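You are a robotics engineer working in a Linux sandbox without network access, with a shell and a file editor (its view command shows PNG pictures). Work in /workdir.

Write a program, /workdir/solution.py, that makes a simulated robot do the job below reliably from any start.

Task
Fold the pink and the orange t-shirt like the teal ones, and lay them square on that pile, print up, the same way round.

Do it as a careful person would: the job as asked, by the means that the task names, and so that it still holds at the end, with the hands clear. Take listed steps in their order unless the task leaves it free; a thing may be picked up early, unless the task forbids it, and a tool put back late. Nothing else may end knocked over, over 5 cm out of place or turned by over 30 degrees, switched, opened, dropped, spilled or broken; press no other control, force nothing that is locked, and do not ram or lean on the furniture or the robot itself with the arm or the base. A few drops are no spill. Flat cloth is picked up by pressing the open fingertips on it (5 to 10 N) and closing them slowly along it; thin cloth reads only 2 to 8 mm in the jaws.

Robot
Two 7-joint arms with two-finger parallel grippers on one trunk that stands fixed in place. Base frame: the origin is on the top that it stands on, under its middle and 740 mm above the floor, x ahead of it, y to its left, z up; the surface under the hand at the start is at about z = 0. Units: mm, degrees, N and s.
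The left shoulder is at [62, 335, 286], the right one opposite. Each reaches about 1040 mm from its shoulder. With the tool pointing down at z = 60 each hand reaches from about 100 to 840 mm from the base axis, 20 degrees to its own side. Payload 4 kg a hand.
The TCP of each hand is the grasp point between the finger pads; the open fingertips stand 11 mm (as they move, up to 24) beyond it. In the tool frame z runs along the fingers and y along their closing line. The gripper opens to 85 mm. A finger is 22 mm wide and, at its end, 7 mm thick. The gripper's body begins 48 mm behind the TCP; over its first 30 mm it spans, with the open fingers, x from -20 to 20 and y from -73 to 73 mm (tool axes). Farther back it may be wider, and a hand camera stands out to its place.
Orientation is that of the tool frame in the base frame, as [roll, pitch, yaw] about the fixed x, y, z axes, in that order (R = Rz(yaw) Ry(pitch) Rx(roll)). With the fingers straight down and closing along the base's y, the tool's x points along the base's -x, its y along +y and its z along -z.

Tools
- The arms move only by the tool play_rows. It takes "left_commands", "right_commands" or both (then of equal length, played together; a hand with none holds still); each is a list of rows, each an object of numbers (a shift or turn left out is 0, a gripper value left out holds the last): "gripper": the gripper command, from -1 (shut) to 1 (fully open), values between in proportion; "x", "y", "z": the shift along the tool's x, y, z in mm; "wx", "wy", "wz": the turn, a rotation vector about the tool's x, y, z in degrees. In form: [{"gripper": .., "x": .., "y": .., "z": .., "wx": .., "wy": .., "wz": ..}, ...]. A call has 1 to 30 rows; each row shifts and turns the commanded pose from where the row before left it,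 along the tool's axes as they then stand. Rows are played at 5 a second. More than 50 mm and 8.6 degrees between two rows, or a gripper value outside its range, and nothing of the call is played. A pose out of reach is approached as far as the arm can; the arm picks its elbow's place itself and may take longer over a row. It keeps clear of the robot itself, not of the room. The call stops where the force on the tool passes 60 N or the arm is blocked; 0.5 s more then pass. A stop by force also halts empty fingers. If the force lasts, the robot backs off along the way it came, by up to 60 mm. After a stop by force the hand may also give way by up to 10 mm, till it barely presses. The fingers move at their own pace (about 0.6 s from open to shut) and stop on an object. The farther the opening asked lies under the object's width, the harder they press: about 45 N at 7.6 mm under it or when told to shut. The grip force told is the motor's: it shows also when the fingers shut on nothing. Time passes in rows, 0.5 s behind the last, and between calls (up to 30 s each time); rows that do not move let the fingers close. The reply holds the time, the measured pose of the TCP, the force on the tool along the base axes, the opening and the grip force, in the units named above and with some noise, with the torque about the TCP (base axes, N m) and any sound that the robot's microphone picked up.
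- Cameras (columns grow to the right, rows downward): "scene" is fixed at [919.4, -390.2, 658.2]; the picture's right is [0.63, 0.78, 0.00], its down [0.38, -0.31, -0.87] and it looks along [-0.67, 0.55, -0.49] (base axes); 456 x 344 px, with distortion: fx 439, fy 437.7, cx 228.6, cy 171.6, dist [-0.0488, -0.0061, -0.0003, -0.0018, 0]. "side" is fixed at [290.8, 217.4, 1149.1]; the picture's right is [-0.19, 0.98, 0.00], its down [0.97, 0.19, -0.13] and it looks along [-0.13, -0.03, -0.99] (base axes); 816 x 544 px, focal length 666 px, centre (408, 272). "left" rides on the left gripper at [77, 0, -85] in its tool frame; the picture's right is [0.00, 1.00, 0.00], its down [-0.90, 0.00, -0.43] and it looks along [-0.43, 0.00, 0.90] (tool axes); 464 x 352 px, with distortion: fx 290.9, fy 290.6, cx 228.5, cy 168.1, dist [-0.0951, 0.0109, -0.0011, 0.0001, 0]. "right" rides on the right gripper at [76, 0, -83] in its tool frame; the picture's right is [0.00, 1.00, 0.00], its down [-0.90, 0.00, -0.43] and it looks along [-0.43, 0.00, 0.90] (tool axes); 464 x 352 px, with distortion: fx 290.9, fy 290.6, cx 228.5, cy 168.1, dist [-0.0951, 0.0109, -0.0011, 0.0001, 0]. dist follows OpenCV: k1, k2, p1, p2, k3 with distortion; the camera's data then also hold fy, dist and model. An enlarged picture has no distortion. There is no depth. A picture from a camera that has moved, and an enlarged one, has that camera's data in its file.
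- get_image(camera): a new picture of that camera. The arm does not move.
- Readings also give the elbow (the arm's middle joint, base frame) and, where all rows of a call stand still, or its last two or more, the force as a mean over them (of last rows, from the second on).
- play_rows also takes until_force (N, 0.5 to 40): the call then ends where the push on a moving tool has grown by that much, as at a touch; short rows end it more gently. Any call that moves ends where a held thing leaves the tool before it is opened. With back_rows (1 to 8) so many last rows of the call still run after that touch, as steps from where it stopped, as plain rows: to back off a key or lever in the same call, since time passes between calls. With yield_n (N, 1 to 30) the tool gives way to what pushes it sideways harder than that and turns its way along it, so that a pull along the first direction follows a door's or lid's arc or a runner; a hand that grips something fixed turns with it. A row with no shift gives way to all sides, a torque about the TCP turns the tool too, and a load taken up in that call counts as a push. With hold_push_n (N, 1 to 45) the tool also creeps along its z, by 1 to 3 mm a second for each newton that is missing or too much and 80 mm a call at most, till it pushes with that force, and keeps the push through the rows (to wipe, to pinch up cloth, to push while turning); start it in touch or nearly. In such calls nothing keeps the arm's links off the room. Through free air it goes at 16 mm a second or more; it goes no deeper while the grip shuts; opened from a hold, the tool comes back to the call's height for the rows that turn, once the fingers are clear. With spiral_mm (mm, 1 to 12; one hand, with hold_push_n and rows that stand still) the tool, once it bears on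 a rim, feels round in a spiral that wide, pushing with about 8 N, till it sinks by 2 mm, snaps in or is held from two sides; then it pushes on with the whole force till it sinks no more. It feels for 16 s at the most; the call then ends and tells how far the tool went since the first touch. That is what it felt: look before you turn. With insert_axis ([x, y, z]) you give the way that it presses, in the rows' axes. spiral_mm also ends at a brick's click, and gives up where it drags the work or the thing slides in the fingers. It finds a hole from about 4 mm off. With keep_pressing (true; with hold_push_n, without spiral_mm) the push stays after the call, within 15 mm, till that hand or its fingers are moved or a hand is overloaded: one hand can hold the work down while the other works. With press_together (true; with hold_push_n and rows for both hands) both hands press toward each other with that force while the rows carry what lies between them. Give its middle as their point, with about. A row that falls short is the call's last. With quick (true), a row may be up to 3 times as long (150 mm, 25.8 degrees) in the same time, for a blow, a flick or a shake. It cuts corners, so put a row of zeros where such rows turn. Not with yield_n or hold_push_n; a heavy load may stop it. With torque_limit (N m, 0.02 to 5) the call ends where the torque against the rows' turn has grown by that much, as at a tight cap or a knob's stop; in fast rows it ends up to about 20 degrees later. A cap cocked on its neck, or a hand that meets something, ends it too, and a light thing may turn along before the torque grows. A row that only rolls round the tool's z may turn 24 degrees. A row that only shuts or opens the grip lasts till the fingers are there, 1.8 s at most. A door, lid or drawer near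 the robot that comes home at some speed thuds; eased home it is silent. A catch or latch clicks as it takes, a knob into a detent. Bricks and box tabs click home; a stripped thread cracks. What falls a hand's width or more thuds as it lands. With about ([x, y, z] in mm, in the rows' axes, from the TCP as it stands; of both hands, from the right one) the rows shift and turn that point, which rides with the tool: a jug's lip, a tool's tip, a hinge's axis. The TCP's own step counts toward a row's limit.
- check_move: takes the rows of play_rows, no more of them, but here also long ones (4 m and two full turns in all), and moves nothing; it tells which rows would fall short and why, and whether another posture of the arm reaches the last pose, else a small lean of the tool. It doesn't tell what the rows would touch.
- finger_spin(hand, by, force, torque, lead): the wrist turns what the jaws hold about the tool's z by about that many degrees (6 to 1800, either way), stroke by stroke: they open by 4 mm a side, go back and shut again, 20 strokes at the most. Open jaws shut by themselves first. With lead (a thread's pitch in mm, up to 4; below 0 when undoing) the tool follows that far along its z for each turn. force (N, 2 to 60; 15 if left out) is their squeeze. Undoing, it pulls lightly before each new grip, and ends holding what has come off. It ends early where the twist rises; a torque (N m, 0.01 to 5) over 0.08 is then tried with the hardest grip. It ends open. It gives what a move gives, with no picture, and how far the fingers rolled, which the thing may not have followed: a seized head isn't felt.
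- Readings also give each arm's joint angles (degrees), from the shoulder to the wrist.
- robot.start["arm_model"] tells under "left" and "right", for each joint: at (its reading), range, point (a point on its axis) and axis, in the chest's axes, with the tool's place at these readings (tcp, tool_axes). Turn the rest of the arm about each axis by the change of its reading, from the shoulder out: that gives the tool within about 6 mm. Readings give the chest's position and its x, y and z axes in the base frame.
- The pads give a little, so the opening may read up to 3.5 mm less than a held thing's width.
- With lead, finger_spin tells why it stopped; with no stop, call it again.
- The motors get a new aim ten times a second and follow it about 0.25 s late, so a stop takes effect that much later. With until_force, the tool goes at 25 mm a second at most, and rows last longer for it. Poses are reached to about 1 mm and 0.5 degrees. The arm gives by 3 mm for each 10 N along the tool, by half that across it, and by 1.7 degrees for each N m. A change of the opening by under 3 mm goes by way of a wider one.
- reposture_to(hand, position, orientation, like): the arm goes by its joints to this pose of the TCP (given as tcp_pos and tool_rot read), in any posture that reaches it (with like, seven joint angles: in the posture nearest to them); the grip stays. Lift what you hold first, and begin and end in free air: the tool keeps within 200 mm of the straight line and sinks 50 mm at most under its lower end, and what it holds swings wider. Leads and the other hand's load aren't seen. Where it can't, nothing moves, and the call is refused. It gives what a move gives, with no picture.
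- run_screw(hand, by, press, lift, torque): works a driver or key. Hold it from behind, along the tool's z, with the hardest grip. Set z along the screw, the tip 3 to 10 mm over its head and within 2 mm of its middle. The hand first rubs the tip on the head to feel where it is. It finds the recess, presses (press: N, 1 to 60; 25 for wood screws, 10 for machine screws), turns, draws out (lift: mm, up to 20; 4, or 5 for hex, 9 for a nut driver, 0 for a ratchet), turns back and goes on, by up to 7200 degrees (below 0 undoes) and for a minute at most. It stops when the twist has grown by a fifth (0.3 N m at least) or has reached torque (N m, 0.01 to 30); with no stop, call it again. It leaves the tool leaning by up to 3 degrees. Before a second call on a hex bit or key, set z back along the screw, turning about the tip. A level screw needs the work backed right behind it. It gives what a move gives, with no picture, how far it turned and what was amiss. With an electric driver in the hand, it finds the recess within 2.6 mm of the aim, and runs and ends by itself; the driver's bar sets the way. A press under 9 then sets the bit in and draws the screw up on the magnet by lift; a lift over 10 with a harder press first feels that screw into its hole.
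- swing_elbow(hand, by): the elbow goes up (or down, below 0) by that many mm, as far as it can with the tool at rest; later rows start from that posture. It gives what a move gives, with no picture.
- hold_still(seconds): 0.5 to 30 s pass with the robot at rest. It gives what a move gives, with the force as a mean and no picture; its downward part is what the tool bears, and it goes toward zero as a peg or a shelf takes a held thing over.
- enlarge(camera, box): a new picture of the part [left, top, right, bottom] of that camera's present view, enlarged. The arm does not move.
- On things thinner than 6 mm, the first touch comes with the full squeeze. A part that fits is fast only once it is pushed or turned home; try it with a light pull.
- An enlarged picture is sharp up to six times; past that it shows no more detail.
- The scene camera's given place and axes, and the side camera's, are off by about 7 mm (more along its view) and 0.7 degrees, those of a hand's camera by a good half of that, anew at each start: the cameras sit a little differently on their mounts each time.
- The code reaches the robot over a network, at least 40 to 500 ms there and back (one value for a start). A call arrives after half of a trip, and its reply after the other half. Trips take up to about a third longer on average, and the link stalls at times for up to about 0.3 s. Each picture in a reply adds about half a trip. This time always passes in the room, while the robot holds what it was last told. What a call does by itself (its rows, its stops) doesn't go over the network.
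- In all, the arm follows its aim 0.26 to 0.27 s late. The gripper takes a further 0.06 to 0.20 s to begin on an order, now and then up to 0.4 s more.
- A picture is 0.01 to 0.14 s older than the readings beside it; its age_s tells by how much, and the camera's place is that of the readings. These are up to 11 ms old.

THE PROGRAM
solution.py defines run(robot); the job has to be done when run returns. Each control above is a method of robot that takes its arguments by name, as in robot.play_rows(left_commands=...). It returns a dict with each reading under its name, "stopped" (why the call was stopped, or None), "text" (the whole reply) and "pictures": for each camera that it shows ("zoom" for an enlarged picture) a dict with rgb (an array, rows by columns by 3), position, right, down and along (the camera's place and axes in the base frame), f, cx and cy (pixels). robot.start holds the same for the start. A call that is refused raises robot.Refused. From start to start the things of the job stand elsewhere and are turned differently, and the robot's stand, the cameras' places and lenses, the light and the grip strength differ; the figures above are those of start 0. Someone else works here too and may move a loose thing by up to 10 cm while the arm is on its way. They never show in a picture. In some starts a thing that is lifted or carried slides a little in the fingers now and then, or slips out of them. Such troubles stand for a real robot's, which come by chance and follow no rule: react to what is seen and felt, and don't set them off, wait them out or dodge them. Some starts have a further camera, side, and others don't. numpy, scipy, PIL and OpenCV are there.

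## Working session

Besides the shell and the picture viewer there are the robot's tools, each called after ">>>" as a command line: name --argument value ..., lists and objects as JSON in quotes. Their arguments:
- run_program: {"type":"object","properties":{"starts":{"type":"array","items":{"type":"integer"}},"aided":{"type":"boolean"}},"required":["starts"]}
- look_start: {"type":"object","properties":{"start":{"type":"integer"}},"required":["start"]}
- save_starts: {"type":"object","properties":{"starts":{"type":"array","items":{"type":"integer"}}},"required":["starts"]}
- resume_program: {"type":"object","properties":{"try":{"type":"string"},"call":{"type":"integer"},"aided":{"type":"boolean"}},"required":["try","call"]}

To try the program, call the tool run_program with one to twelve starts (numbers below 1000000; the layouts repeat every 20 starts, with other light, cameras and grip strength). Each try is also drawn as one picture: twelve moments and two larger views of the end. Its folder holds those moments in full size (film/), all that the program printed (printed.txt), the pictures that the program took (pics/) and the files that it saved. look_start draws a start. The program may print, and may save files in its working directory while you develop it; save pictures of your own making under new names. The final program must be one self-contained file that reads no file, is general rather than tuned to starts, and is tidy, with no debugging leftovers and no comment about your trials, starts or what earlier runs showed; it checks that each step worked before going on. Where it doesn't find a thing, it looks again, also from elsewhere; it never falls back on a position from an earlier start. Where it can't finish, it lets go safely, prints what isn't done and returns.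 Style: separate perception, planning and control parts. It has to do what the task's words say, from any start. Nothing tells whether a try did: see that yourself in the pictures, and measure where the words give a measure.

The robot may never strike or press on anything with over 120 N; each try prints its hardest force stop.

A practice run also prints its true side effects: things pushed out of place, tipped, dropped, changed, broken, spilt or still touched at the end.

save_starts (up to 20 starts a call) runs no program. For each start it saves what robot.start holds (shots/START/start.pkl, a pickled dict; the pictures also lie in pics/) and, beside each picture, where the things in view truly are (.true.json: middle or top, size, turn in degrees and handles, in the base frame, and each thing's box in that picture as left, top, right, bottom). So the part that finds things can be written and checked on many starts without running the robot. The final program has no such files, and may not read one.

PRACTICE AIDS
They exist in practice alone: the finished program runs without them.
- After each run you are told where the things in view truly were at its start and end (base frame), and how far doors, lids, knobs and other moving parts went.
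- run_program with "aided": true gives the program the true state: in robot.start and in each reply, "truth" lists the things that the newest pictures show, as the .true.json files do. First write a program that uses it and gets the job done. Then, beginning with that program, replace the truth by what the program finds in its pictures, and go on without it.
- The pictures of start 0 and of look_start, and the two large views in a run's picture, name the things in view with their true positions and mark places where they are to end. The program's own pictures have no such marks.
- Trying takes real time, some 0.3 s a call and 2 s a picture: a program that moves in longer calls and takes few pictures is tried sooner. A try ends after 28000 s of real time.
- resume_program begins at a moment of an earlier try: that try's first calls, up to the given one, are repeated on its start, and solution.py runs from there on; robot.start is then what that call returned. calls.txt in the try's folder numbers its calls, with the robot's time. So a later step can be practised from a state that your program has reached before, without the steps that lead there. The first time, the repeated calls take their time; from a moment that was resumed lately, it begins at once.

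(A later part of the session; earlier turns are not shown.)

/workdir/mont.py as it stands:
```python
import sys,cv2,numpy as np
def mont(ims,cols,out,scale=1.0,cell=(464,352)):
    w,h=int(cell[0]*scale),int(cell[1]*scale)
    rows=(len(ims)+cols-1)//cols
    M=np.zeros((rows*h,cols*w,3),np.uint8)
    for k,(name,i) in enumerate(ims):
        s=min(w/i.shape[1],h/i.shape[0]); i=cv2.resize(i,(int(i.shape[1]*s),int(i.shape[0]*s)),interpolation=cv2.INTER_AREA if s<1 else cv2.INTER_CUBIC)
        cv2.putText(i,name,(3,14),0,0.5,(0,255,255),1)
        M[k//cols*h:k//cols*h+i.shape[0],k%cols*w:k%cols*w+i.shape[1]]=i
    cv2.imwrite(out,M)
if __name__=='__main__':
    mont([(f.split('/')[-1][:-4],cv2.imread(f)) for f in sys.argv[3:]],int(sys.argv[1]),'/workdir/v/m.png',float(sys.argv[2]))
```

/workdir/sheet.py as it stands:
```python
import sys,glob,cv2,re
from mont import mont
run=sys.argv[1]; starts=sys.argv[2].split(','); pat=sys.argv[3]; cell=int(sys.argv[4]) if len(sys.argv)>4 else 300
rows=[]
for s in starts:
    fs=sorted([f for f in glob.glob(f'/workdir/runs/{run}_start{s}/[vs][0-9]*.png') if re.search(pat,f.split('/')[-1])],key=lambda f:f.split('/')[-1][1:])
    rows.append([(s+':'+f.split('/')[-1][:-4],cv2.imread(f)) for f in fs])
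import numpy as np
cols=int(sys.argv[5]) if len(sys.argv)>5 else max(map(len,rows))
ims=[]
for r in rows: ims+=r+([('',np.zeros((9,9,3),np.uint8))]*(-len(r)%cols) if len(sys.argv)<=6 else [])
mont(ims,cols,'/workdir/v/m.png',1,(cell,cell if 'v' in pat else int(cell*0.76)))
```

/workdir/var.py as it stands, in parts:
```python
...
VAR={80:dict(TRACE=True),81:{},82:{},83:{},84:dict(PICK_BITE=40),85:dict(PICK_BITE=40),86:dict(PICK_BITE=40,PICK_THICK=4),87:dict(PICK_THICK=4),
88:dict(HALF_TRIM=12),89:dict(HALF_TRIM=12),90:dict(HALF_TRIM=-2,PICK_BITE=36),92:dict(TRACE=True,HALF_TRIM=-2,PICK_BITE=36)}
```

>>> run_program --starts '[80,81,82,83,84,85,86,87,88,89,90,92]' --aided true

```text
start 80: the program ran to its end; ended at 603 s after 228 calls; force stops 0; side effects: none; picture: runs/021_start80/film.png
truly, at the start (base frame, mm): pink t-shirt middle [233.0, -104.0, 9.0]; orange t-shirt middle [259.0, 602.0, 9.0]
truly, at the end (base frame, mm): pink t-shirt middle [14.0, 541.0, 55.0]; orange t-shirt middle [53.0, 556.0, 79.0]; folded teal t-shirt middle [9.0, 545.0, 31.0], turned 91.0 degrees; folded teal t-shirt middle [9.0, 553.0, 10.0], turned 89.0 degrees

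start 81: the program ran to its end; ended at 582 s after 237 calls; force stops 0; side effects: none; picture: runs/021_start81/film.png
truly, at the start (base frame, mm): pink t-shirt middle [267.0, -198.0, 9.0]; orange t-shirt middle [260.0, 602.0, 9.0]
truly, at the end (base frame, mm): pink t-shirt middle [15.0, 546.0, 54.0]; orange t-shirt middle [18.0, 541.0, 82.0]

start 82: the program ran to its end; ended at 617 s after 224 calls; force stops 0; side effects: shirt orange is still touched; picture: runs/021_start82/film.png
truly, at the start (base frame, mm): pink t-shirt middle [249.0, -172.0, 9.0]; orange t-shirt middle [259.0, 602.0, 9.0]
truly, at the end (base frame, mm): pink t-shirt middle [13.0, 547.0, 57.0]; orange t-shirt middle [159.0, 579.0, 191.0]; folded teal t-shirt middle [9.0, 545.0, 31.0], turned 91.0 degrees; folded teal t-shirt middle [9.0, 553.0, 10.0], turned 89.0 degrees

start 83: the program ran to its end; ended at 628 s after 229 calls; force stops 0; side effects: none; picture: runs/021_start83/film.png
truly, at the start (base frame, mm): pink t-shirt middle [263.0, -210.0, 9.0]; orange t-shirt middle [260.0, 602.0, 9.0]
truly, at the end (base frame, mm): pink t-shirt middle [85.0, 541.0, 43.0]; orange t-shirt middle [171.0, 509.0, 46.0]; folded teal t-shirt middle [9.0, 545.0, 31.0], turned 91.0 degrees; folded teal t-shirt middle [10.0, 553.0, 10.0], turned 89.0 degrees

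start 84: the program ran to its end; ended at 583 s after 237 calls; force stops 0; side effects: none; picture: runs/021_start84/film.png
truly, at the start (base frame, mm): pink t-shirt middle [272.0, -194.0, 9.0]; orange t-shirt middle [260.0, 602.0, 9.0]
truly, at the end (base frame, mm): pink t-shirt middle [17.0, 546.0, 54.0]; orange t-shirt middle [17.0, 548.0, 82.0]

start 85: the program ran to its end; ended at 605 s after 229 calls; force stops 0; side effects: none; picture: runs/021_start85/film.png
truly, at the start (base frame, mm): pink t-shirt middle [251.0, -142.0, 9.0]; orange t-shirt middle [259.0, 602.0, 9.0]
truly, at the end (base frame, mm): pink t-shirt middle [16.0, 545.0, 54.0]; orange t-shirt middle [14.0, 544.0, 81.0]; folded teal t-shirt middle [9.0, 545.0, 31.0], turned 91.0 degrees; folded teal t-shirt middle [9.0, 553.0, 10.0], turned 89.0 degrees

start 86: the program ran to its end; ended at 635 s after 226 calls; force stops 0; side effects: shirt orange is still touched; picture: runs/021_start86/film.png
truly, at the start (base frame, mm): pink t-shirt middle [284.0, -200.0, 9.0]; orange t-shirt middle [260.0, 602.0, 9.0]
truly, at the end (base frame, mm): pink t-shirt middle [12.0, 546.0, 58.0]; orange t-shirt middle [11.0, 546.0, 192.0]; folded teal t-shirt middle [9.0, 545.0, 31.0], turned 91.0 degrees; folded teal t-shirt middle [10.0, 553.0, 10.0], turned 89.0 degrees

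start 87: the program ran to its end; ended at 631 s after 229 calls; force stops 0; side effects: none; picture: runs/021_start87/film.png
truly, at the start (base frame, mm): pink t-shirt middle [295.0, -213.0, 9.0]; orange t-shirt middle [259.0, 602.0, 9.0]
truly, at the end (base frame, mm): pink t-shirt middle [13.0, 553.0, 55.0]; orange t-shirt middle [12.0, 541.0, 83.0]; folded teal t-shirt middle [9.0, 545.0, 31.0], turned 91.0 degrees; folded teal t-shirt middle [9.0, 553.0, 10.0], turned 89.0 degrees

start 88: the program ran to its end; ended at 595 s after 237 calls; force stops 0; side effects: none; picture: runs/021_start88/film.png
truly, at the start (base frame, mm): pink t-shirt middle [267.0, -206.0, 9.0]; orange t-shirt middle [260.0, 602.0, 9.0]
truly, at the end (base frame, mm): pink t-shirt middle [14.0, 543.0, 54.0]; orange t-shirt middle [11.0, 541.0, 81.0]

start 89: the program ran to its end; ended at 587 s after 237 calls; force stops 0; side effects: none; picture: runs/021_start89/film.png
truly, at the start (base frame, mm): pink t-shirt middle [258.0, -166.0, 9.0]; orange t-shirt middle [259.0, 602.0, 9.0]
truly, at the end (base frame, mm): pink t-shirt middle [13.0, 547.0, 57.0]; orange t-shirt middle [16.0, 548.0, 88.0]

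start 90: the program ran to its end; ended at 589 s after 237 calls; force stops 0; side effects: none; picture: runs/021_start90/film.png
truly, at the start (base frame, mm): pink t-shirt middle [245.0, -183.0, 9.0]; orange t-shirt middle [259.0, 602.0, 9.0]
truly, at the end (base frame, mm): pink t-shirt middle [11.0, 545.0, 54.0]; orange t-shirt middle [13.0, 545.0, 82.0]

start 92: the program ran to its end; ended at 640 s after 229 calls; force stops 0; side effects: none; picture: runs/021_start92/film.png
truly, at the start (base frame, mm): pink t-shirt middle [247.0, -192.0, 9.0]; orange t-shirt middle [259.0, 552.0, 9.0]
truly, at the end (base frame, mm): pink t-shirt middle [17.0, 498.0, 56.0]; orange t-shirt middle [16.0, 492.0, 86.0]; folded teal t-shirt middle [9.0, 495.0, 31.0], turned 91.0 degrees; folded teal t-shirt middle [10.0, 503.0, 10.0], turned 89.0 degrees
```

```bash
cd /workdir; cat > summ.sh <<'EOF'
r=$1; shift
for s in "$@"; do echo "== $s"; grep -vE "^      |camera|spread flat|folded in|seen .* \[.*L3[0-9][0-9] |true|seen .* W[23][0-9][0-9]/|pinched.*\((38|44)\)|^VAR" runs/${r}_start$s/log.txt | sed -E 's/^[0-9]+s\/[0-9]+ //; s/ up=True//; s/ ledge [0-9]+//; s/seen (pink|orange) \[[^]]*\]//; s/pinched/P/; s/Done: the .*degrees./DONE/; s/corner/c/; s/ +/ /g' | cut -c1-110 | tr '\n' ';' | cut -c1-1500; echo; done
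EOF
bash summ.sh 021 80 81 82 83 84 85 86 87 88 89 90 92; grep true runs/021_start85/log.txt; python3 sheet.py 021 80,81,82,83,84,85 'v.*(pack|peek|result)' 290 7
```

```text
== 80
pile [ 12.2 543.6] 1.8 220x181/185 h36;held 3.2 3.9; 0.1 L433 W172/173;P l7.2(46) r6.2(46); c [-16. -6.]; c [-16. 2.]; 1.4 L215 W176/179; pack [274.3 -4.1] -1.4 220x179/181 E210 L432;pile [ 12.2 543.8] 1.8 220x180/184 h37;P l3.5(54) r6.9(52); came;held 2.8 4.0;result [ 4. 543.5] 0.0 224x169/173 h77;DONE;held 2.6 4.4; -1.1 L429 W176/177;P l6.8(46) r3.4(46); c [-8. 14.]; c [-14. 16.]; -4.0 L211 W186/187; pack [277.7 1.8] -2.7 221x185/188 E207 L429;pile [ 3.5 543. ] 0.0 221x168/172 h78;P l3.2(54) r4.2(52); came;held 3.2 4.2; WARN play_rows stopped in row 5 (left hand): the arm was blocked (arm near the other arm); the commanded pose; MISS left 37 [-40. 545. 252.] [29.2, -0.3, 157.4, 120.2, -12.9, 71.0, 54.7]; MISS right 30 [ 71. 534. 246.] [79.3, 62.4, 3.2, 29.2, -33.8, 56.0, 9.8];The orange shirt: stopped in row 5 (left hand): the arm was blocked (arm near the other arm); the commanded po;CRASH stopped in row 5 (left hand): the arm was blocked (arm near the other arm); the commanded pose is now th;;During handling of the above exception, another exception occurred:;;Traceback (most recent call last):; File "solution.py", line 983, in run; try: (ENTRY if 'ENTRY' in globals() else _run)(robot); File "solution.py", line 888, in run; job.stack(*job.fold(waiting[0])); ~~~~~~~~~^^^^^^^^^^^^^^^^^^^^^^^; File "solution.py", line 870, in stack; self.arms.let_go(); ~~~~~~~~~~~~~~~~^^; File "solution.py", line 654, in let_go; stage(); ~~~~~^^; File "solution.py", line 586, in home; self.r

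== 81
pile [ 13.2 545.6] 1.8 220x180/183 h32;held 3.8 2.5; 2.4 L430 W178/181;P l3.5(47) r6.5(46); c [-6. 16.]; c [-14. 18.]; 1.1 L214 W178/180; pack [277.5 20. ] 0.0 223x182/184 E214 L430;pile [ 13.9 546. ] 2.4 218x179/182 h33;P l2.4(64) r3.8(52); came;held 2.4 3.8;result [ 10. 551.5] 0.0 230x173/177 h69;DONE;held 2.2 2.8; 1.9 L430 W166/168;P l7.3(46) r2.3(46); c [-8. 28.]; c [-18.9 20. ]; -4.7 L209 W183/186; pack [275.4 2.6] -2.2 215x186/195 E204 L430;pile [ 10.5 550.5] 0.0 227x172/177 h69;P l7.3(54) r5.5(52); came;held 6.7 3.6;result [ 8.5 538.3] 0.9 209x178/182 h99;DONE;

== 82
pile [ 10.2 545.1] 1.8 220x180/184 h32;held 2.2 3.5; -3.0 L441 W172/174;P l5.9(51) r4.9(49); c [-10. -2.]; c [-18. 12.]; -5.6 L214 W185/186; pack [284.4 -18.5] -4.0 219x182/188 E201 L441;pile [ 10.7 545.4] 1.8 219x179/183 h33;P l5.1(54) r7.1(52); came;held 3.2 6.7;result [ -0.5 546.5] 0.0 223x180/187 h73;DONE;held 4.1 2.8; 2.7 L440 W167/171;P l7.0(46) r6.7(47); c [-6. -8.]; c [-14. 2.]; 3.3 L200 W175/177; pack [279.4 -1.8] 5.2 205x179/184 E190 L439;pile [ -1.5 546. ] 0.0 221x180/188 h72;P l6.2(54) r9.1(52); came;held 3.3 8.5;CRASH ~~~~~~^^^^^^^; File "solution.py", line 888, in run; job.stack(*job.fold(waiting[0])); ~~~~~~~~~^^^^^^^^^^^^^^^^^^^^^^^; File "solution.py", line 866, in stack; self.carry(seen, strip_length); ~~~~~~~~~~^^^^^^^^^^^^^^^^^^^^; File "solution.py", line 921, in <lambda>; o=getattr(cls,name); setattr(cls,name,lambda self,*a,**k:f(o,self,*a,**k)); File "solution.py", line 969, in _; p=seen.pack(); print(' pack',p.frame.origin,f"{p.frame.angle:.1f} {p.length:.0f}x{p.width:.0f}/{p.widest:.0f}; File "solution.py", line 810, in carry; arms.raise_elbow("left"); ~~~~~~~~~~~~~~~~^^^^^^^^; File "solution.py", line 593, in raise_elbow; self.call("swing_elbow", hand=hand, by=200); ~~~~~~~~~^^^^^^^^^^^^^^^^^^^^^^^^^^^^^^^^^^;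 File "solution.py", line 921, in <lambda>; o=getattr(cls,name); setattr(cls,name,lambda self,*a,**k:f(o,self,*a,**k)); File "solution.py", line 926, in _; if _D['calls']>900 or _time.time()-_D['t0']>LIMIT: raise RuntimeError('dev guard');Runtim

== 83
pile [ 10.7 547.4] 1.8 219x179/183 h37;held 3.0 3.7; -3.1 L439 W174/175;P l6.0(46) r6.4(46); c [-12. 8.]; c [-17.1 16. ]; -5.9 L210 W180/182; pack [284.9 2.7] -5.3 214x180/182 E209 L439;pile [ 10.5 546.5] 1.2 219x179/184 h36;P l2.4(54) r6.0(52); came;held 1.9 5.6;result [ 48.9 546.2] 4.9 263x157/181 h89;Not done squarely: the pink shirt lies on the pile, 263 x 157 mm (the teal one: 219 x 179), 38 mm off its midd;held 3.0 3.1; 2.8 L437 W169/170;P l6.3(46) r6.5(47); c [-10. -4.]; c [-14. -0.]; 3.4 L213 W171/173; pack [284.5 1.9] 1.5 211x172/174 E199 L436;pile [ 76.5 546.1] -27.6 309x149/179 h89;P l5.5(54) r7.6(52); came;held 3.2 7.3; MISS left 100 [ -5. 601. 262.] [12.1, -13.8, 97.5, 115.2, 1.4, 73.2, 46.8]; MISS right 108 [ 75. 537. 257.] [96.0, 47.8, 24.2, 65.4, -24.6, 22.7, -37.8];The orange shirt: the left hand can't reach its place.; MISS left 135 [ 92. 578. 123.] [12.8, -14.2, 98.0, 115.7, 1.7, 72.6, 46.4]; MISS right 128 [171. 489. 116.] [95.8, 48.2, 23.7, 66.0, -24.8, 21.5, -37.5];While letting go: the left hand can't reach its place.; MISS left 78 [ 84. 587. 351.] [9.6, -15.4, 92.9, 113.3, 2.8, 75.7, 44.1]; MISS right 84 [163. 457. 324.] [95.9, 47.8, 23.6, 66.5, -24.7, 21.4, -37.4];While letting go: the left hand can't reach its place.;CRASH n move; raise Trouble(f"the {h} hand can't reach its place");<run_path>.Trouble: the left hand can't reach its place;;During handling of the above exception, another exception occurred:;;Traceback (most recent call last):; File "so

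== 84
pile [ 14. 547.6] 1.2 218x178/182 h42;held 2.0 2.0; 0.0 L435 W175/179;P l6.3(46) r6.0(46); c [-22. -8.]; c [-18. 2.]; -1.5 L217 W176/181; pack [273.9 6.5] -0.3 224x179/182 E215 L435;pile [ 14.5 548.1] 1.2 217x178/182 h44;P l6.6(72) r5.7(52); came;held 6.1 4.1;result [ 12.7 553. ] -3.8 216x179/185 h77;DONE;held 1.6 1.9; -2.5 L433 W172/177;P l6.2(46) r3.9(46); c [-8. 10.]; c [-16. 18.]; -8.6 L219 W177/185; pack [279.4 -2.8] -5.7 224x180/189 E220 L432;pile [ 12.3 552.3] -3.8 213x179/184 h78;P l7.9(80) r6.2(52); came;held 6.7 3.6;result [ 9.2 549.8] 0.7 216x177/186 h106;DONE;

== 85
pile [ 11.8 545.9] 1.8 219x179/184 h30;held 3.5 2.7; -0.3 L440 W175/179;P l6.4(46) r6.0(46); c [-8. -2.]; c [-12. 18.]; 2.3 L212 W178/180; pack [289.5 4.5] 0.0 215x178/183 E206 L440;pile [ 11.8 545.8] 1.8 219x179/184 h30;P l4.7(64) r5.4(52); came;held 4.6 4.6;result [ 7.8 547.6] -1.2 226x173/179 h66;DONE;held 3.7 3.5; 0.6 L438 W175/179;P l3.3(46) r5.2(46); c [-6. 10.]; c [-22. 20.]; -1.3 L210 W178/178; pack [283.2 2.2] -2.1 211x177/180 E205 L439;pile [ 7.7 546.7] -1.8 223x174/181 h67;P l6.3(64) r7.0(52); came;held 4.5 6.4; MISS right 941 [ 470. -330. 260.] [76.8, 68.5, 1.7, 25.2, -36.9, 57.9, 19.0];CRASH ~^^^^^^^^^^^^^^^; File "solution.py", line 969, in _; p=seen.pack(); print(' pack',p.frame.origin,f"{p.frame.angle:.1f} {p.length:.0f}x{p.width:.0f}/{p.widest:.0f}; File "solution.py", line 815, in carry; arms.move({"right": way.leave}); ~~~~~~~~~^^^^^^^^^^^^^^^^^^^^^^; File "solution.py", line 921, in <lambda>; o=getattr(cls,name); setattr(cls,name,lambda self,*a,**k:f(o,self,*a,**k)); File "solution.py", line 934, in _; try: o(self,paths,**k); File "solution.py", line 563, in move; self.call("play_rows", **{h + "_commands": self.rows(h, fine[h][:30]) for h in fine}); ~~~~~~~~~^^^^^^^^^^^^^^^^^^^^^^^^^^^^^^^^^^^^^^^^^^^^^^^^^^^^^^^^^^^^^^^^^^^^^^^^^^^^;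 File "solution.py", line 921, in <lambda>; o=getattr(cls,name); setattr(cls,name,lambda self,*a,**k:f(o,self,*a,**k)); File "solution.py", line 926, in _; if _D['calls']>900 or _time.time()-_D['t0']>LIMIT: raise RuntimeError(

== 86
pile [ 11.2 546.1] 1.8 220x180/184 h37;held 2.3 2.3; -0.1 L436 W177/182;P l4.1(46) r4.3(46); c [-10. -2.]; c [-16. 16.]; 2.0 L211 W178/181; pack [282.6 4.9] -1.2 217x180/187 E208 L436;pile [ 11.2 545.3] 1.8 220x180/184 h36;P l7.6(64) r7.0(52); came;held 7.0 6.4;result [ -0.5 545. ] 0.0 213x168/178 h77;DONE;held 3.0 4.4; 1.9 L442 W173/174;P l6.8(46) r4.9(46); c [-16. -24.]; c [-10. -14.]; 4.0 L214 W173/176; pack [285.6 -15.8] 2.4 220x175/179 E213 L442;pile [ -0.4 545.9] -1.3 211x169/181 h76;P l4.4(64) r6.8(52); came;held 4.4 6.4;CRASH ~~~~~~^^^^^^^; File "solution.py", line 888, in run; job.stack(*job.fold(waiting[0])); ~~~~~~~~~^^^^^^^^^^^^^^^^^^^^^^^; File "solution.py", line 866, in stack; self.carry(seen, strip_length); ~~~~~~~~~~^^^^^^^^^^^^^^^^^^^^; File "solution.py", line 921, in <lambda>; o=getattr(cls,name); setattr(cls,name,lambda self,*a,**k:f(o,self,*a,**k)); File "solution.py", line 969, in _; p=seen.pack(); print(' pack',p.frame.origin,f"{p.frame.angle:.1f} {p.length:.0f}x{p.width:.0f}/{p.widest:.0f}; File "solution.py", line 810, in carry; arms.raise_elbow("left"); ~~~~~~~~~~~~~~~~^^^^^^^^; File "solution.py", line 593, in raise_elbow; self.call("swing_elbow", hand=hand, by=200); ~~~~~~~~~^^^^^^^^^^^^^^^^^^^^^^^^^^^^^^^^^^; File "solution.py", line 921, in <lambda>; o=getattr(cls,name); setattr(cls,name,lambda self,*a,**k:f(o,self,*a,**k)); File "solution.py", line 926, in _; if _D['calls']>900 or _time.time()-_D['t0']>LIMIT: raise RuntimeError('dev guard');Run

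== 87
pile [ 12.4 544.2] 2.4 219x179/182 h34;held 3.1 3.6; 1.0 L436 W177/179;P l3.6(46) r6.2(46); c [-8. 14.]; c [-24. 22.4]; -1.5 L213 W184/185; pack [281.8 0.2] -1.7 219x182/186 E210 L436;pile [ 12.8 543.6] 1.8 219x178/183 h35;P l3.8(54) r3.6(52); came;held 3.0 3.0;result [ 1.7 550.9] -3.2 223x164/172 h75;DONE;held 2.8 3.1; -0.3 L435 W177/178;P l3.4(46) r5.3(46); c [-2. 24.]; c [-24. 26.]; -3.3 L209 W183/184; pack [281.2 5.1] -3.9 215x183/185 E202 L435;pile [ 0.4 550.5] -3.2 220x164/171 h75;P l7.5(54) r6.9(52); came;held 3.7 5.5; MISS right 937 [ 470. -330. 260.] [75.7, 68.9, -0.4, 22.8, -35.1, 60.1, 18.1];CRASH ~^^^^^^^^^^^^^^^; File "solution.py", line 969, in _; p=seen.pack(); print(' pack',p.frame.origin,f"{p.frame.angle:.1f} {p.length:.0f}x{p.width:.0f}/{p.widest:.0f}; File "solution.py", line 815, in carry; arms.move({"right": way.leave}); ~~~~~~~~~^^^^^^^^^^^^^^^^^^^^^^; File "solution.py", line 921, in <lambda>; o=getattr(cls,name); setattr(cls,name,lambda self,*a,**k:f(o,self,*a,**k)); File "solution.py", line 934, in _; try: o(self,paths,**k); File "solution.py", line 563, in move; self.call("play_rows", **{h + "_commands": self.rows(h, fine[h][:30]) for h in fine}); ~~~~~~~~~^^^^^^^^^^^^^^^^^^^^^^^^^^^^^^^^^^^^^^^^^^^^^^^^^^^^^^^^^^^^^^^^^^^^^^^^^^^^; File "solution.py", line 921, in <lambda>; o=getattr(cls,name); setattr(cls,name,lambda self,*a,**k:f(o,self,*a,**k)); File "solution.py", line 926, in _; if _D['calls']>900 or _time.time()-_D['t0']>LIMIT: raise RuntimeEr

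== 88
pile [ 14. 546.1] 2.4 221x181/184 h30;held 3.1 3.6; 0.5 L439 W181/182;P l6.0(46) r6.0(46); c [-12. -18.]; c [-16. -16.]; 4.4 L219 W180/182; pack [286.4 -19.2] 1.5 215x182/186 E214 L439;pile [ 14.7 545.6] 1.8 221x180/185 h31;P l7.1(56) r7.6(52); came;held 4.1 7.0;result [ 2.8 546.1] -4.9 221x173/183 h70;DONE;held 2.4 4.1; 0.6 L439 W180/181;P l3.8(46) r6.6(46); c [-4. -2.]; c [-20. 2.]; 1.4 L211 W177/179; pack [288. -1.1] -0.4 211x178/182 E208 L439;pile [ 1.7 547.2] -3.1 223x173/180 h69;P l8.0(54) r7.7(52); came;held 3.6 6.7;result [ 2. 543.] 0.0 212x167/170 h101;DONE;

== 89
pile [ 12.7 547.3] 1.8 219x179/184 h37;held 2.8 2.8; 0.9 L440 W174/174;P l3.9(46) r4.7(46); c [-6. 12.]; c [-18. 20.]; -1.7 L215 W179/179; pack [290.4 11.4] -1.1 221x178/180 E212 L440;pile [ 13.1 548.1] 2.9 218x180/183 h38;P l2.8(54) r5.6(52); came;held 2.8 5.2;result [ 1.5 551.5] 0.0 231x172/175 h79;DONE;held 1.8 2.9; -1.0 L434 W174/176;P l6.3(52) r3.7(47); c [-10. 0.]; c [-16. -2.]; -1.1 L210 W179/180; pack [281.3 -13.2] -0.8 222x179/181 E210 L434;pile [ 0.5 551.5] 0.0 229x172/175 h80;P l3.6(54) r6.5(52); came;held 3.3 6.0;result [ 7. 554.] 0.0 216x164/168 h111;DONE;

== 90
pile [ 11. 544.4] 1.2 218x179/182 h33;held 1.7 1.7; 1.6 L440 W171/173;P l6.3(55) r6.2(47); c [ -8. -10.]; c [-14. -2.]; 4.1 L215 W180/182; pack [277.9 -1.5] 3.8 223x180/182 E215 L440;pile [ 11.7 544.8] 1.8 219x178/183 h34;P l4.1(61) r7.1(52); came;held 4.1 4.3;result [ 4. 541.7] -3.5 224x174/184 h70;DONE;held 2.7 3.4; 0.8 L448 W175/176;P l6.0(46) r5.6(46); c [-8. -8.]; c [-18. -4.]; 0.9 L209 W176/179; pack [285.5 -9. ] 1.7 215x176/179 E206 L448;pile [ 3.1 541.8] -3.5 223x174/185 h69;P l7.9(60) r5.9(52); came;held 4.0 3.4;result [ 2.2 547.6] -5.4 214x169/176 h97;DONE;

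== 92
pile [ 12.2 494.7] 1.8 220x180/185 h31;held 2.0 1.5; 5.6 L436 W183/184;P l6.2(46) r8.1(47); c [2. 4.]; c [-18. 16.]; 4.8 L219 W182/184; pack [277.9 9.3] 4.7 227x183/187 E217 L436;pile [ 12.3 494.5] 1.8 220x180/185 h32;P l6.5(71) r3.7(52); came;held 4.3 3.7;result [ 3.5 496.5] 1.0 229x169/172 h72;DONE;held 2.9 2.8; 1.9 L442 W183/185;P l6.3(46) r7.3(46); c [-7.4 -2. ]; c [-18. 6.]; 1.7 L208 W183/185; pack [281.2 4. ] 1.7 216x183/186 E208 L442;pile [ 4. 496.1] 0.9 228x168/171 h72;P l3.4(60) r4.0(52); came;held 2.9 4.0; MISS right 887 [ 470. -330. 260.] [63.7, 64.7, -17.9, 42.9, -40.0, 54.4, 27.5];CRASH ~^^^^^^^^^^^^^^^; File "solution.py", line 969, in _; p=seen.pack(); print(' pack',p.frame.origin,f"{p.frame.angle:.1f} {p.length:.0f}x{p.width:.0f}/{p.widest:.0f}; File "solution.py", line 815, in carry; arms.move({"right": way.leave}); ~~~~~~~~~^^^^^^^^^^^^^^^^^^^^^^; File "solution.py", line 921, in <lambda>; o=getattr(cls,name); setattr(cls,name,lambda self,*a,**k:f(o,self,*a,**k)); File "solution.py", line 934, in _; try: o(self,paths,**k); File "solution.py", line 563, in move; self.call("play_rows", **{h + "_commands": self.rows(h, fine[h][:30]) for h in fine}); ~~~~~~~~~^^^^^^^^^^^^^^^^^^^^^^^^^^^^^^^^^^^^^^^^^^^^^^^^^^^^^^^^^^^^^^^^^^^^^^^^^^^^; File "solution.py", line 921, in <lambda>; o=getattr(cls,name); setattr(cls,name,lambda self,*a,**k:f(o,self,*a,**k)); File "solution.py", line 926, in _; if _D['calls']>900 or _time.time()-_D['t0']>LIMIT: raise RuntimeError('dev 

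    true {'name': 'pink t-shirt', 'centre': [251, -142, 9], 'corners': [[148, 5, 5], [165, -305, 1], [409, -281, 2], [384, -21, 2]], 'top_z': 43}
    true {'name': 'orange t-shirt', 'centre': [259, 602, 9], 'corners': [[169, 783, 5], [151, 443, 14], [421, 463, 2], [421, 748, 2]], 'top_z': 41}
    true {'name': 'pink t-shirt', 'centre': [16, 545, 56], 'corners': [[-101, 483, 43], [99, 459, 60], [114, 627, 59], [-84, 628, 61]], 'top_z': 82}
    true {'name': 'orange t-shirt', 'centre': [259, 602, 9], 'corners': [[169, 783, 5], [151, 443, 14], [421, 463, 2], [421, 748, 2]], 'top_z': 41}
```

View /workdir/v/m.png

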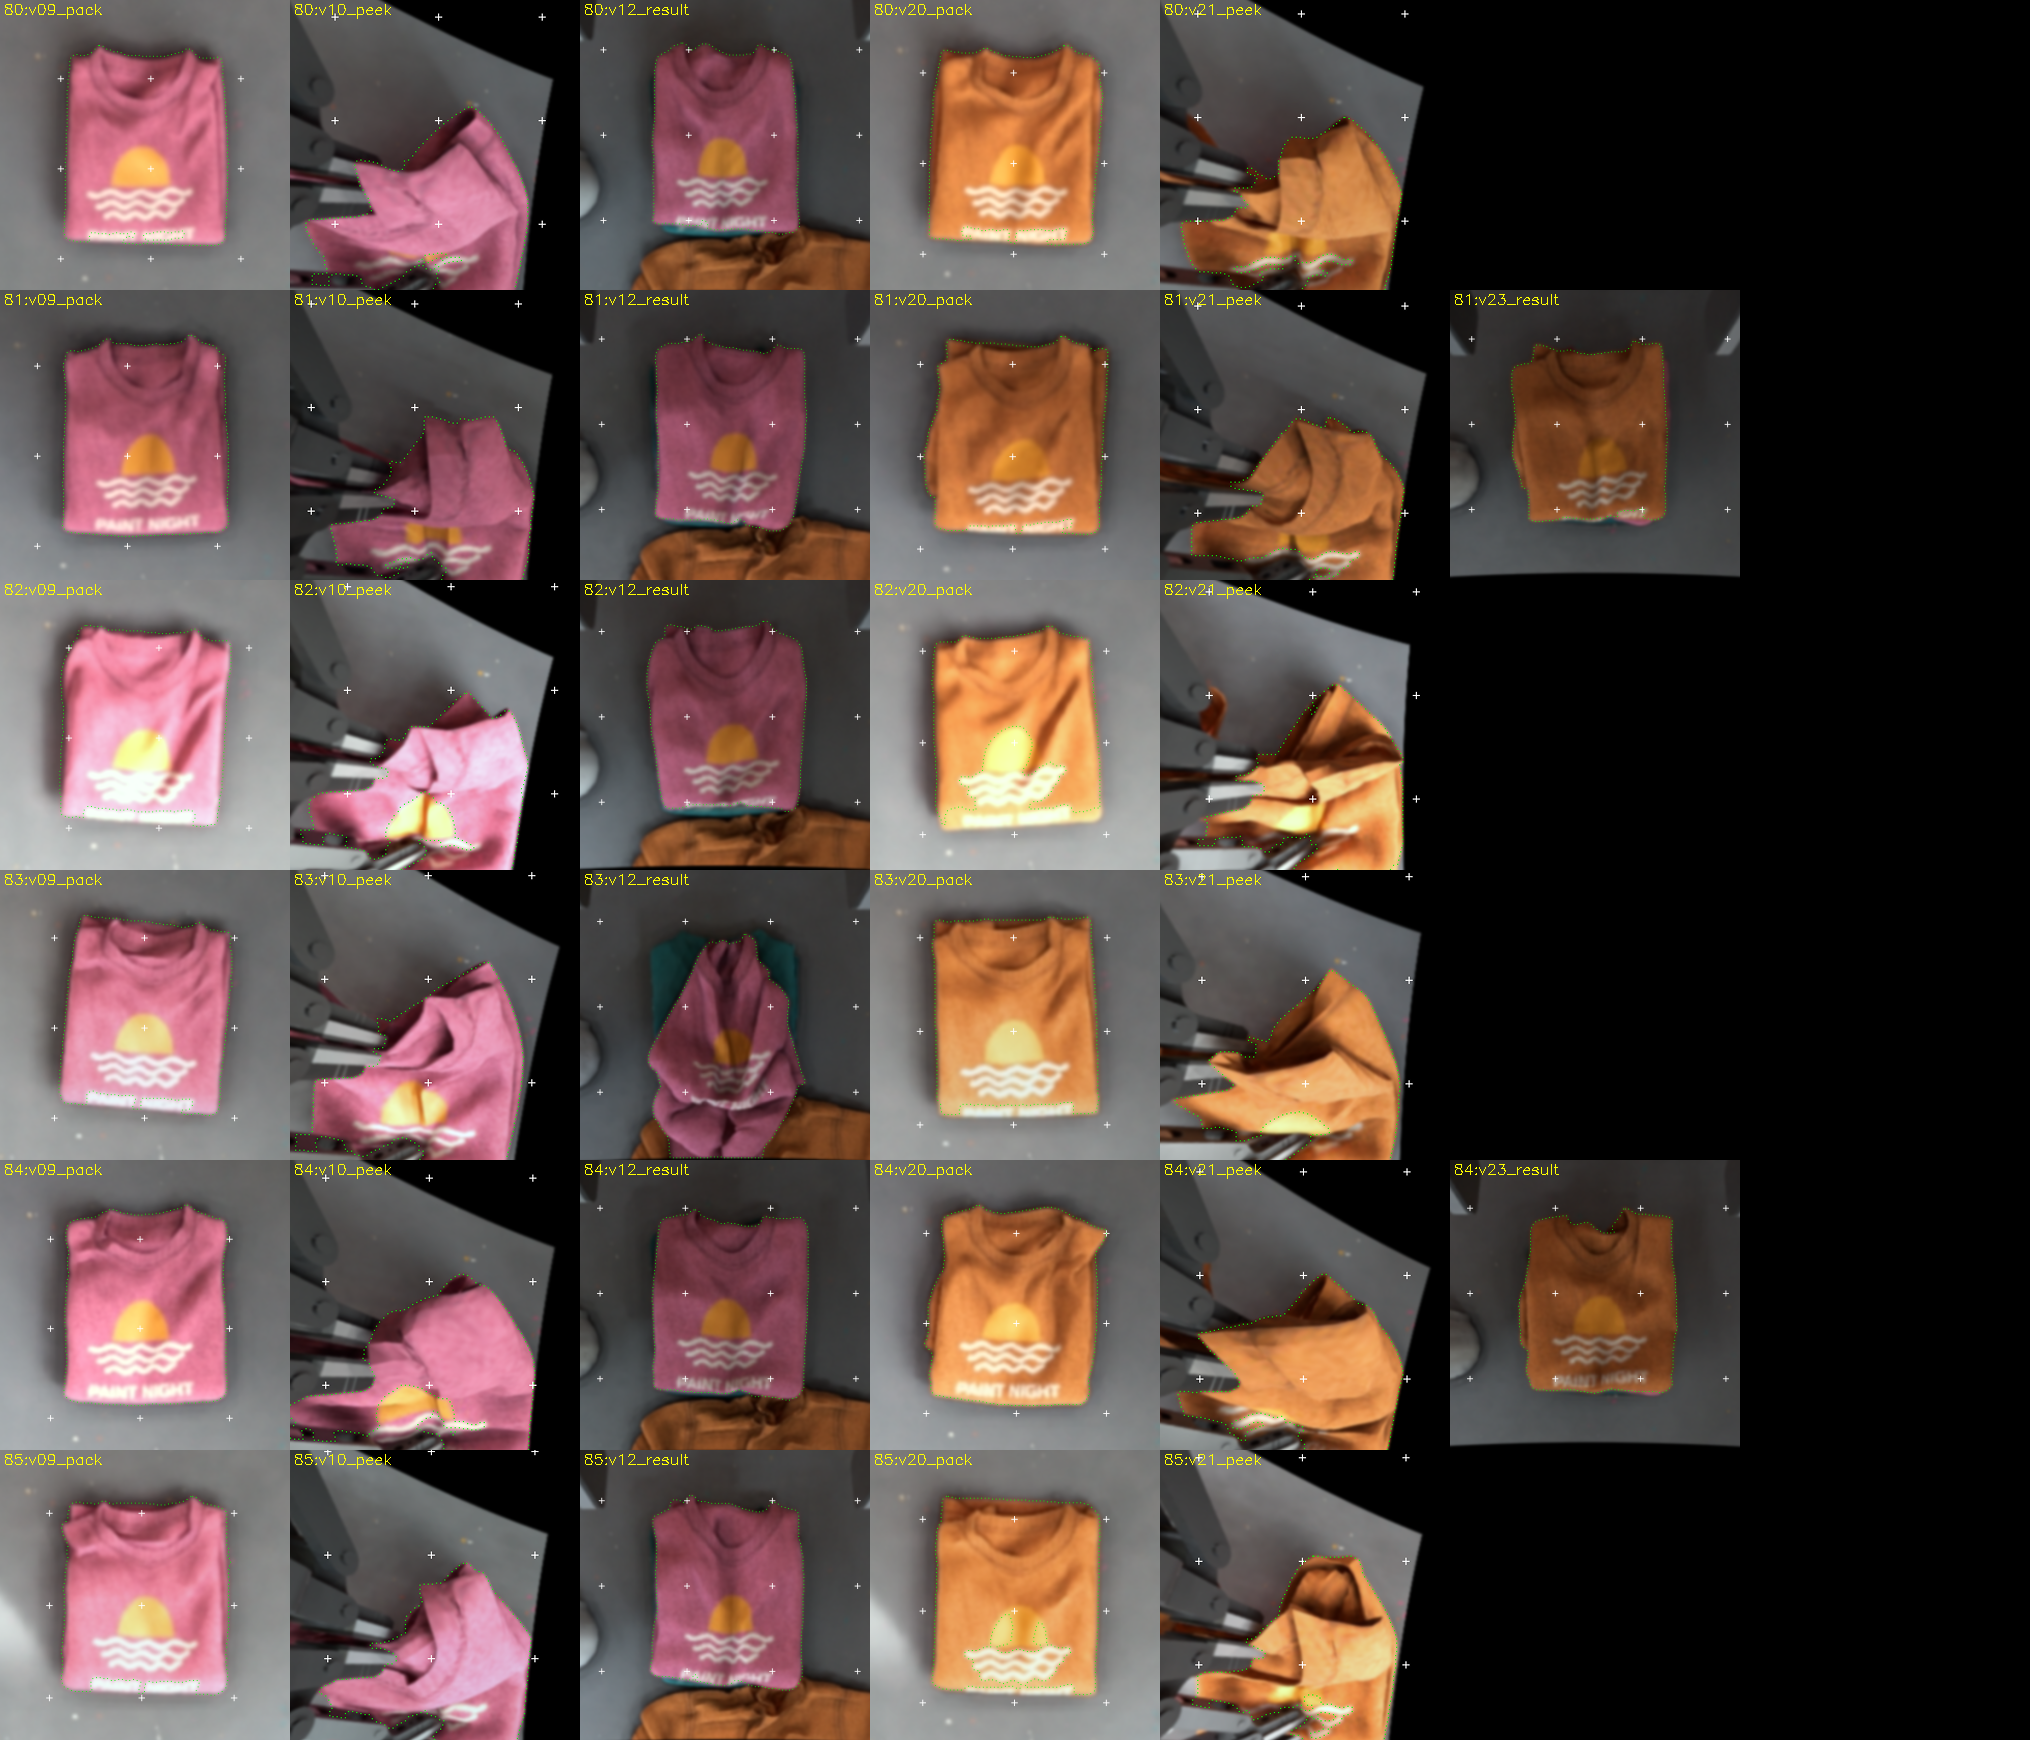

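```bash
cd /workdir && python3 sheet.py 021 86,87,88,89,90,92 'v.*(pack|result)' 300 8 x; cp v/m.png v/m1.png; python3 - <<'EOF'
import glob,cv2
from mont import mont
ims=[]
for s in (83,81,89,84):
    fs=sorted(glob.glob(f'runs/021_start{s}/s*_held.png'))
    for f in fs[1::2]: ims.append((f[9:],cv2.resize(cv2.imread(f)[40:300,40:400],None,fx=1.3,fy=1.3)))
mont(ims,4,'v/m2.png',1,(468,338))
EOF
grep -A14 "held 2.8 4.0\|held 3.2 4.2" runs/021_start80/log.txt | cut -c1-190 | grep -v true
```

```text
305s/2704 held 2.8 4.0
      311 play  |l [403, 447, 212] e[152, 373, 693] q[-22, 14, 13, 112, -22, 58, 24] |r [447, 343, 208] e[144, -38, 576] q[75, 46, 26, 76, -39, 23, -10]
      312 swinl |l [403, 447, 212] e[152, 373, 693] q[-22, 14, 13, 112, -22, 58, 24] |r [447, 343, 208] e[144, -38, 576] q[75, 46, 26, 76, -39, 23, -10]
      314 play  |l [294, 614, 209] e[153, 435, 683] q[-46, 19, 23, 107, -24, 66, 47] |r [358, 517, 205] e[132, 46, 456] q[80, 66, 34, 33, -35, 45, -28]
      315 swinl |l [295, 613, 209] e[151, 435, 681] q[-46, 19, 23, 107, -24, 66, 47] |r [357, 518, 206] e[135, 48, 460] q[80, 66, 34, 33, -35, 45, -28]
      318 play  |l [112, 608, 214] e[86, 393, 700] q[-63, 9, 37, 120, -21, 64, 52] |r [207, 548, 207] e[117, 46, 469] q[82, 64, 20, 34, -39, 46, -2]
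      319 swinl |l [112, 608, 214] e[86, 393, 700] q[-63, 9, 37, 120, -21, 64, 52] |r [207, 548, 207] e[117, 46, 469] q[82, 64, 20, 34, -39, 46, -2]
      322 play  |l [-46, 543, 213] e[60, 382, 702] q[-84, 6, 54, 124, -18, 65, 62] |r [69, 536, 204] e[120, 45, 462] q[81, 65, 8, 32, -45, 55, 20]
      323 swinl |l [-46, 542, 212] e[55, 382, 704] q[-84, 6, 54, 124, -18, 65, 62] |r [69, 536, 204] e[120, 50, 461] q[82, 65, 8, 32, -45, 55, 20]
      326 play  |l [-68, 544, 79] e[6, 532, 652] q[-103, 29, 43, 134, -42, 46, 95] |r [95, 533, 75] e[147, 63, 412] q[78, 73, 2, 38, -47, 44, 32]
      329 play  |l [-92, 545, 174] e[70, 407, 699] q[-74, 10, 63, 129, -15, 49, 62] |r [124, 534, 169] e[159, 50, 440] q[76, 69, 5, 30, -43, 55, 24]
      334 play  |l [-92, 545, 174] e[70, 407, 699] q[-74, 10, 63, 129, -15, 49, 62] |r [470, -330, 260] e[187, -243, 677] q[37, 21, 51, 97, -17, 70, 19]
      338 repol |l [145, 544, 341] e[45, 235, 694] q[-85, -13, 0, 113, -12, 80, 87] |r [470, -330, 260] e[187, -243, 677] q[37, 21, 51, 97, -17, 70, 18]
      340 play  |l [146, 543, 341] e[45, 235, 694] q[-85, -13, 0, 113, -12, 80, 87] |r [470, -330, 260] e[187, -243, 677] q[37, 21, 51, 97, -17, 70, 18]
      343 repol |l [4, 544, 341] e[89, 273, 704] q[-122, -9, -2, 109, -11, 86, 122] |r [470, -330, 260] e[187, -243, 677] q[37, 21, 51, 97, -17, 70, 18]
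--
580s/5214 held 3.2 4.2
      585 play  |l [404, 445, 253] e[61, 566, 634] q[87, -35, 91, 109, 23, 64, -26] |r [445, 345, 247] e[143, -57, 592] q[74, 43, 24, 72, -27, 27, -20]
      588 swinl |l [404, 445, 253] e[103, 412, 700] q[109, -13, 137, 109, -8, 62, 11] |r [445, 345, 247] e[143, -57, 592] q[74, 43, 24, 72, -27, 27, -20]
      590 play  |l [293, 613, 253] e[74, 450, 691] q[88, -17, 146, 103, -6, 68, 29] |r [355, 519, 246] e[148, 39, 469] q[78, 64, 26, 27, -24, 49, -33]
      592 swinl |l [293, 613, 253] e[72, 451, 686] q[88, -17, 146, 103, -6, 68, 29] |r [355, 519, 246] e[147, 38, 469] q[78, 64, 26, 27, -24, 49, -33]
      594 play  |l [109, 606, 253] e[53, 364, 704] q[50, -5, 147, 115, -12, 69, 42] |r [206, 550, 248] e[135, 39, 472] q[80, 63, 15, 26, -30, 52, -8]
      595 swinl |l [110, 606, 253] e[50, 367, 705] q[50, -5, 147, 115, -12, 69, 42] |r [206, 550, 248] e[135, 39, 472] q[80, 63, 15, 26, -30, 52, -8]
  WARN play_rows stopped in row 5 (left hand): the arm was blocked (arm near the other arm); the commanded pose is now the measured one
      597 play  |l [-6, 558, 250] e[69, 345, 708] q[29, 0, 157, 120, -13, 71, 55] |r [101, 536, 248] e[134, 36, 481] q[79, 62, 3, 29, -34, 56, 10]
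  MISS left 37 [-40. 545. 252.] [29.2, -0.3, 157.4, 120.2, -12.9, 71.0, 54.7]
  MISS right 30 [ 71. 534. 246.] [79.3, 62.4, 3.2, 29.2, -33.8, 56.0, 9.8]
The orange shirt: stopped in row 5 (left hand): the arm was blocked (arm near the other arm); the commanded pose is now the measured one.
      600 play  |l [-7, 558, 124] e[-43, 403, 687] q[28, -18, 150, 134, -7, 41, 50] |r [104, 536, 117] e[148, 49, 444] q[78, 68, -2, 41, -36, 41, 21]
      603 play  |l [-19, 560, 215] e[29, 358, 705] q[19, -6, 147, 124, -11, 63, 54] |r [116, 509, 201] e[151, 19, 504] q[76, 59, -2, 46, -35, 45, 19]
CRASH  stopped in row 5 (left hand): the arm was blocked (arm near the other arm); the commanded pose is now the measured one
```

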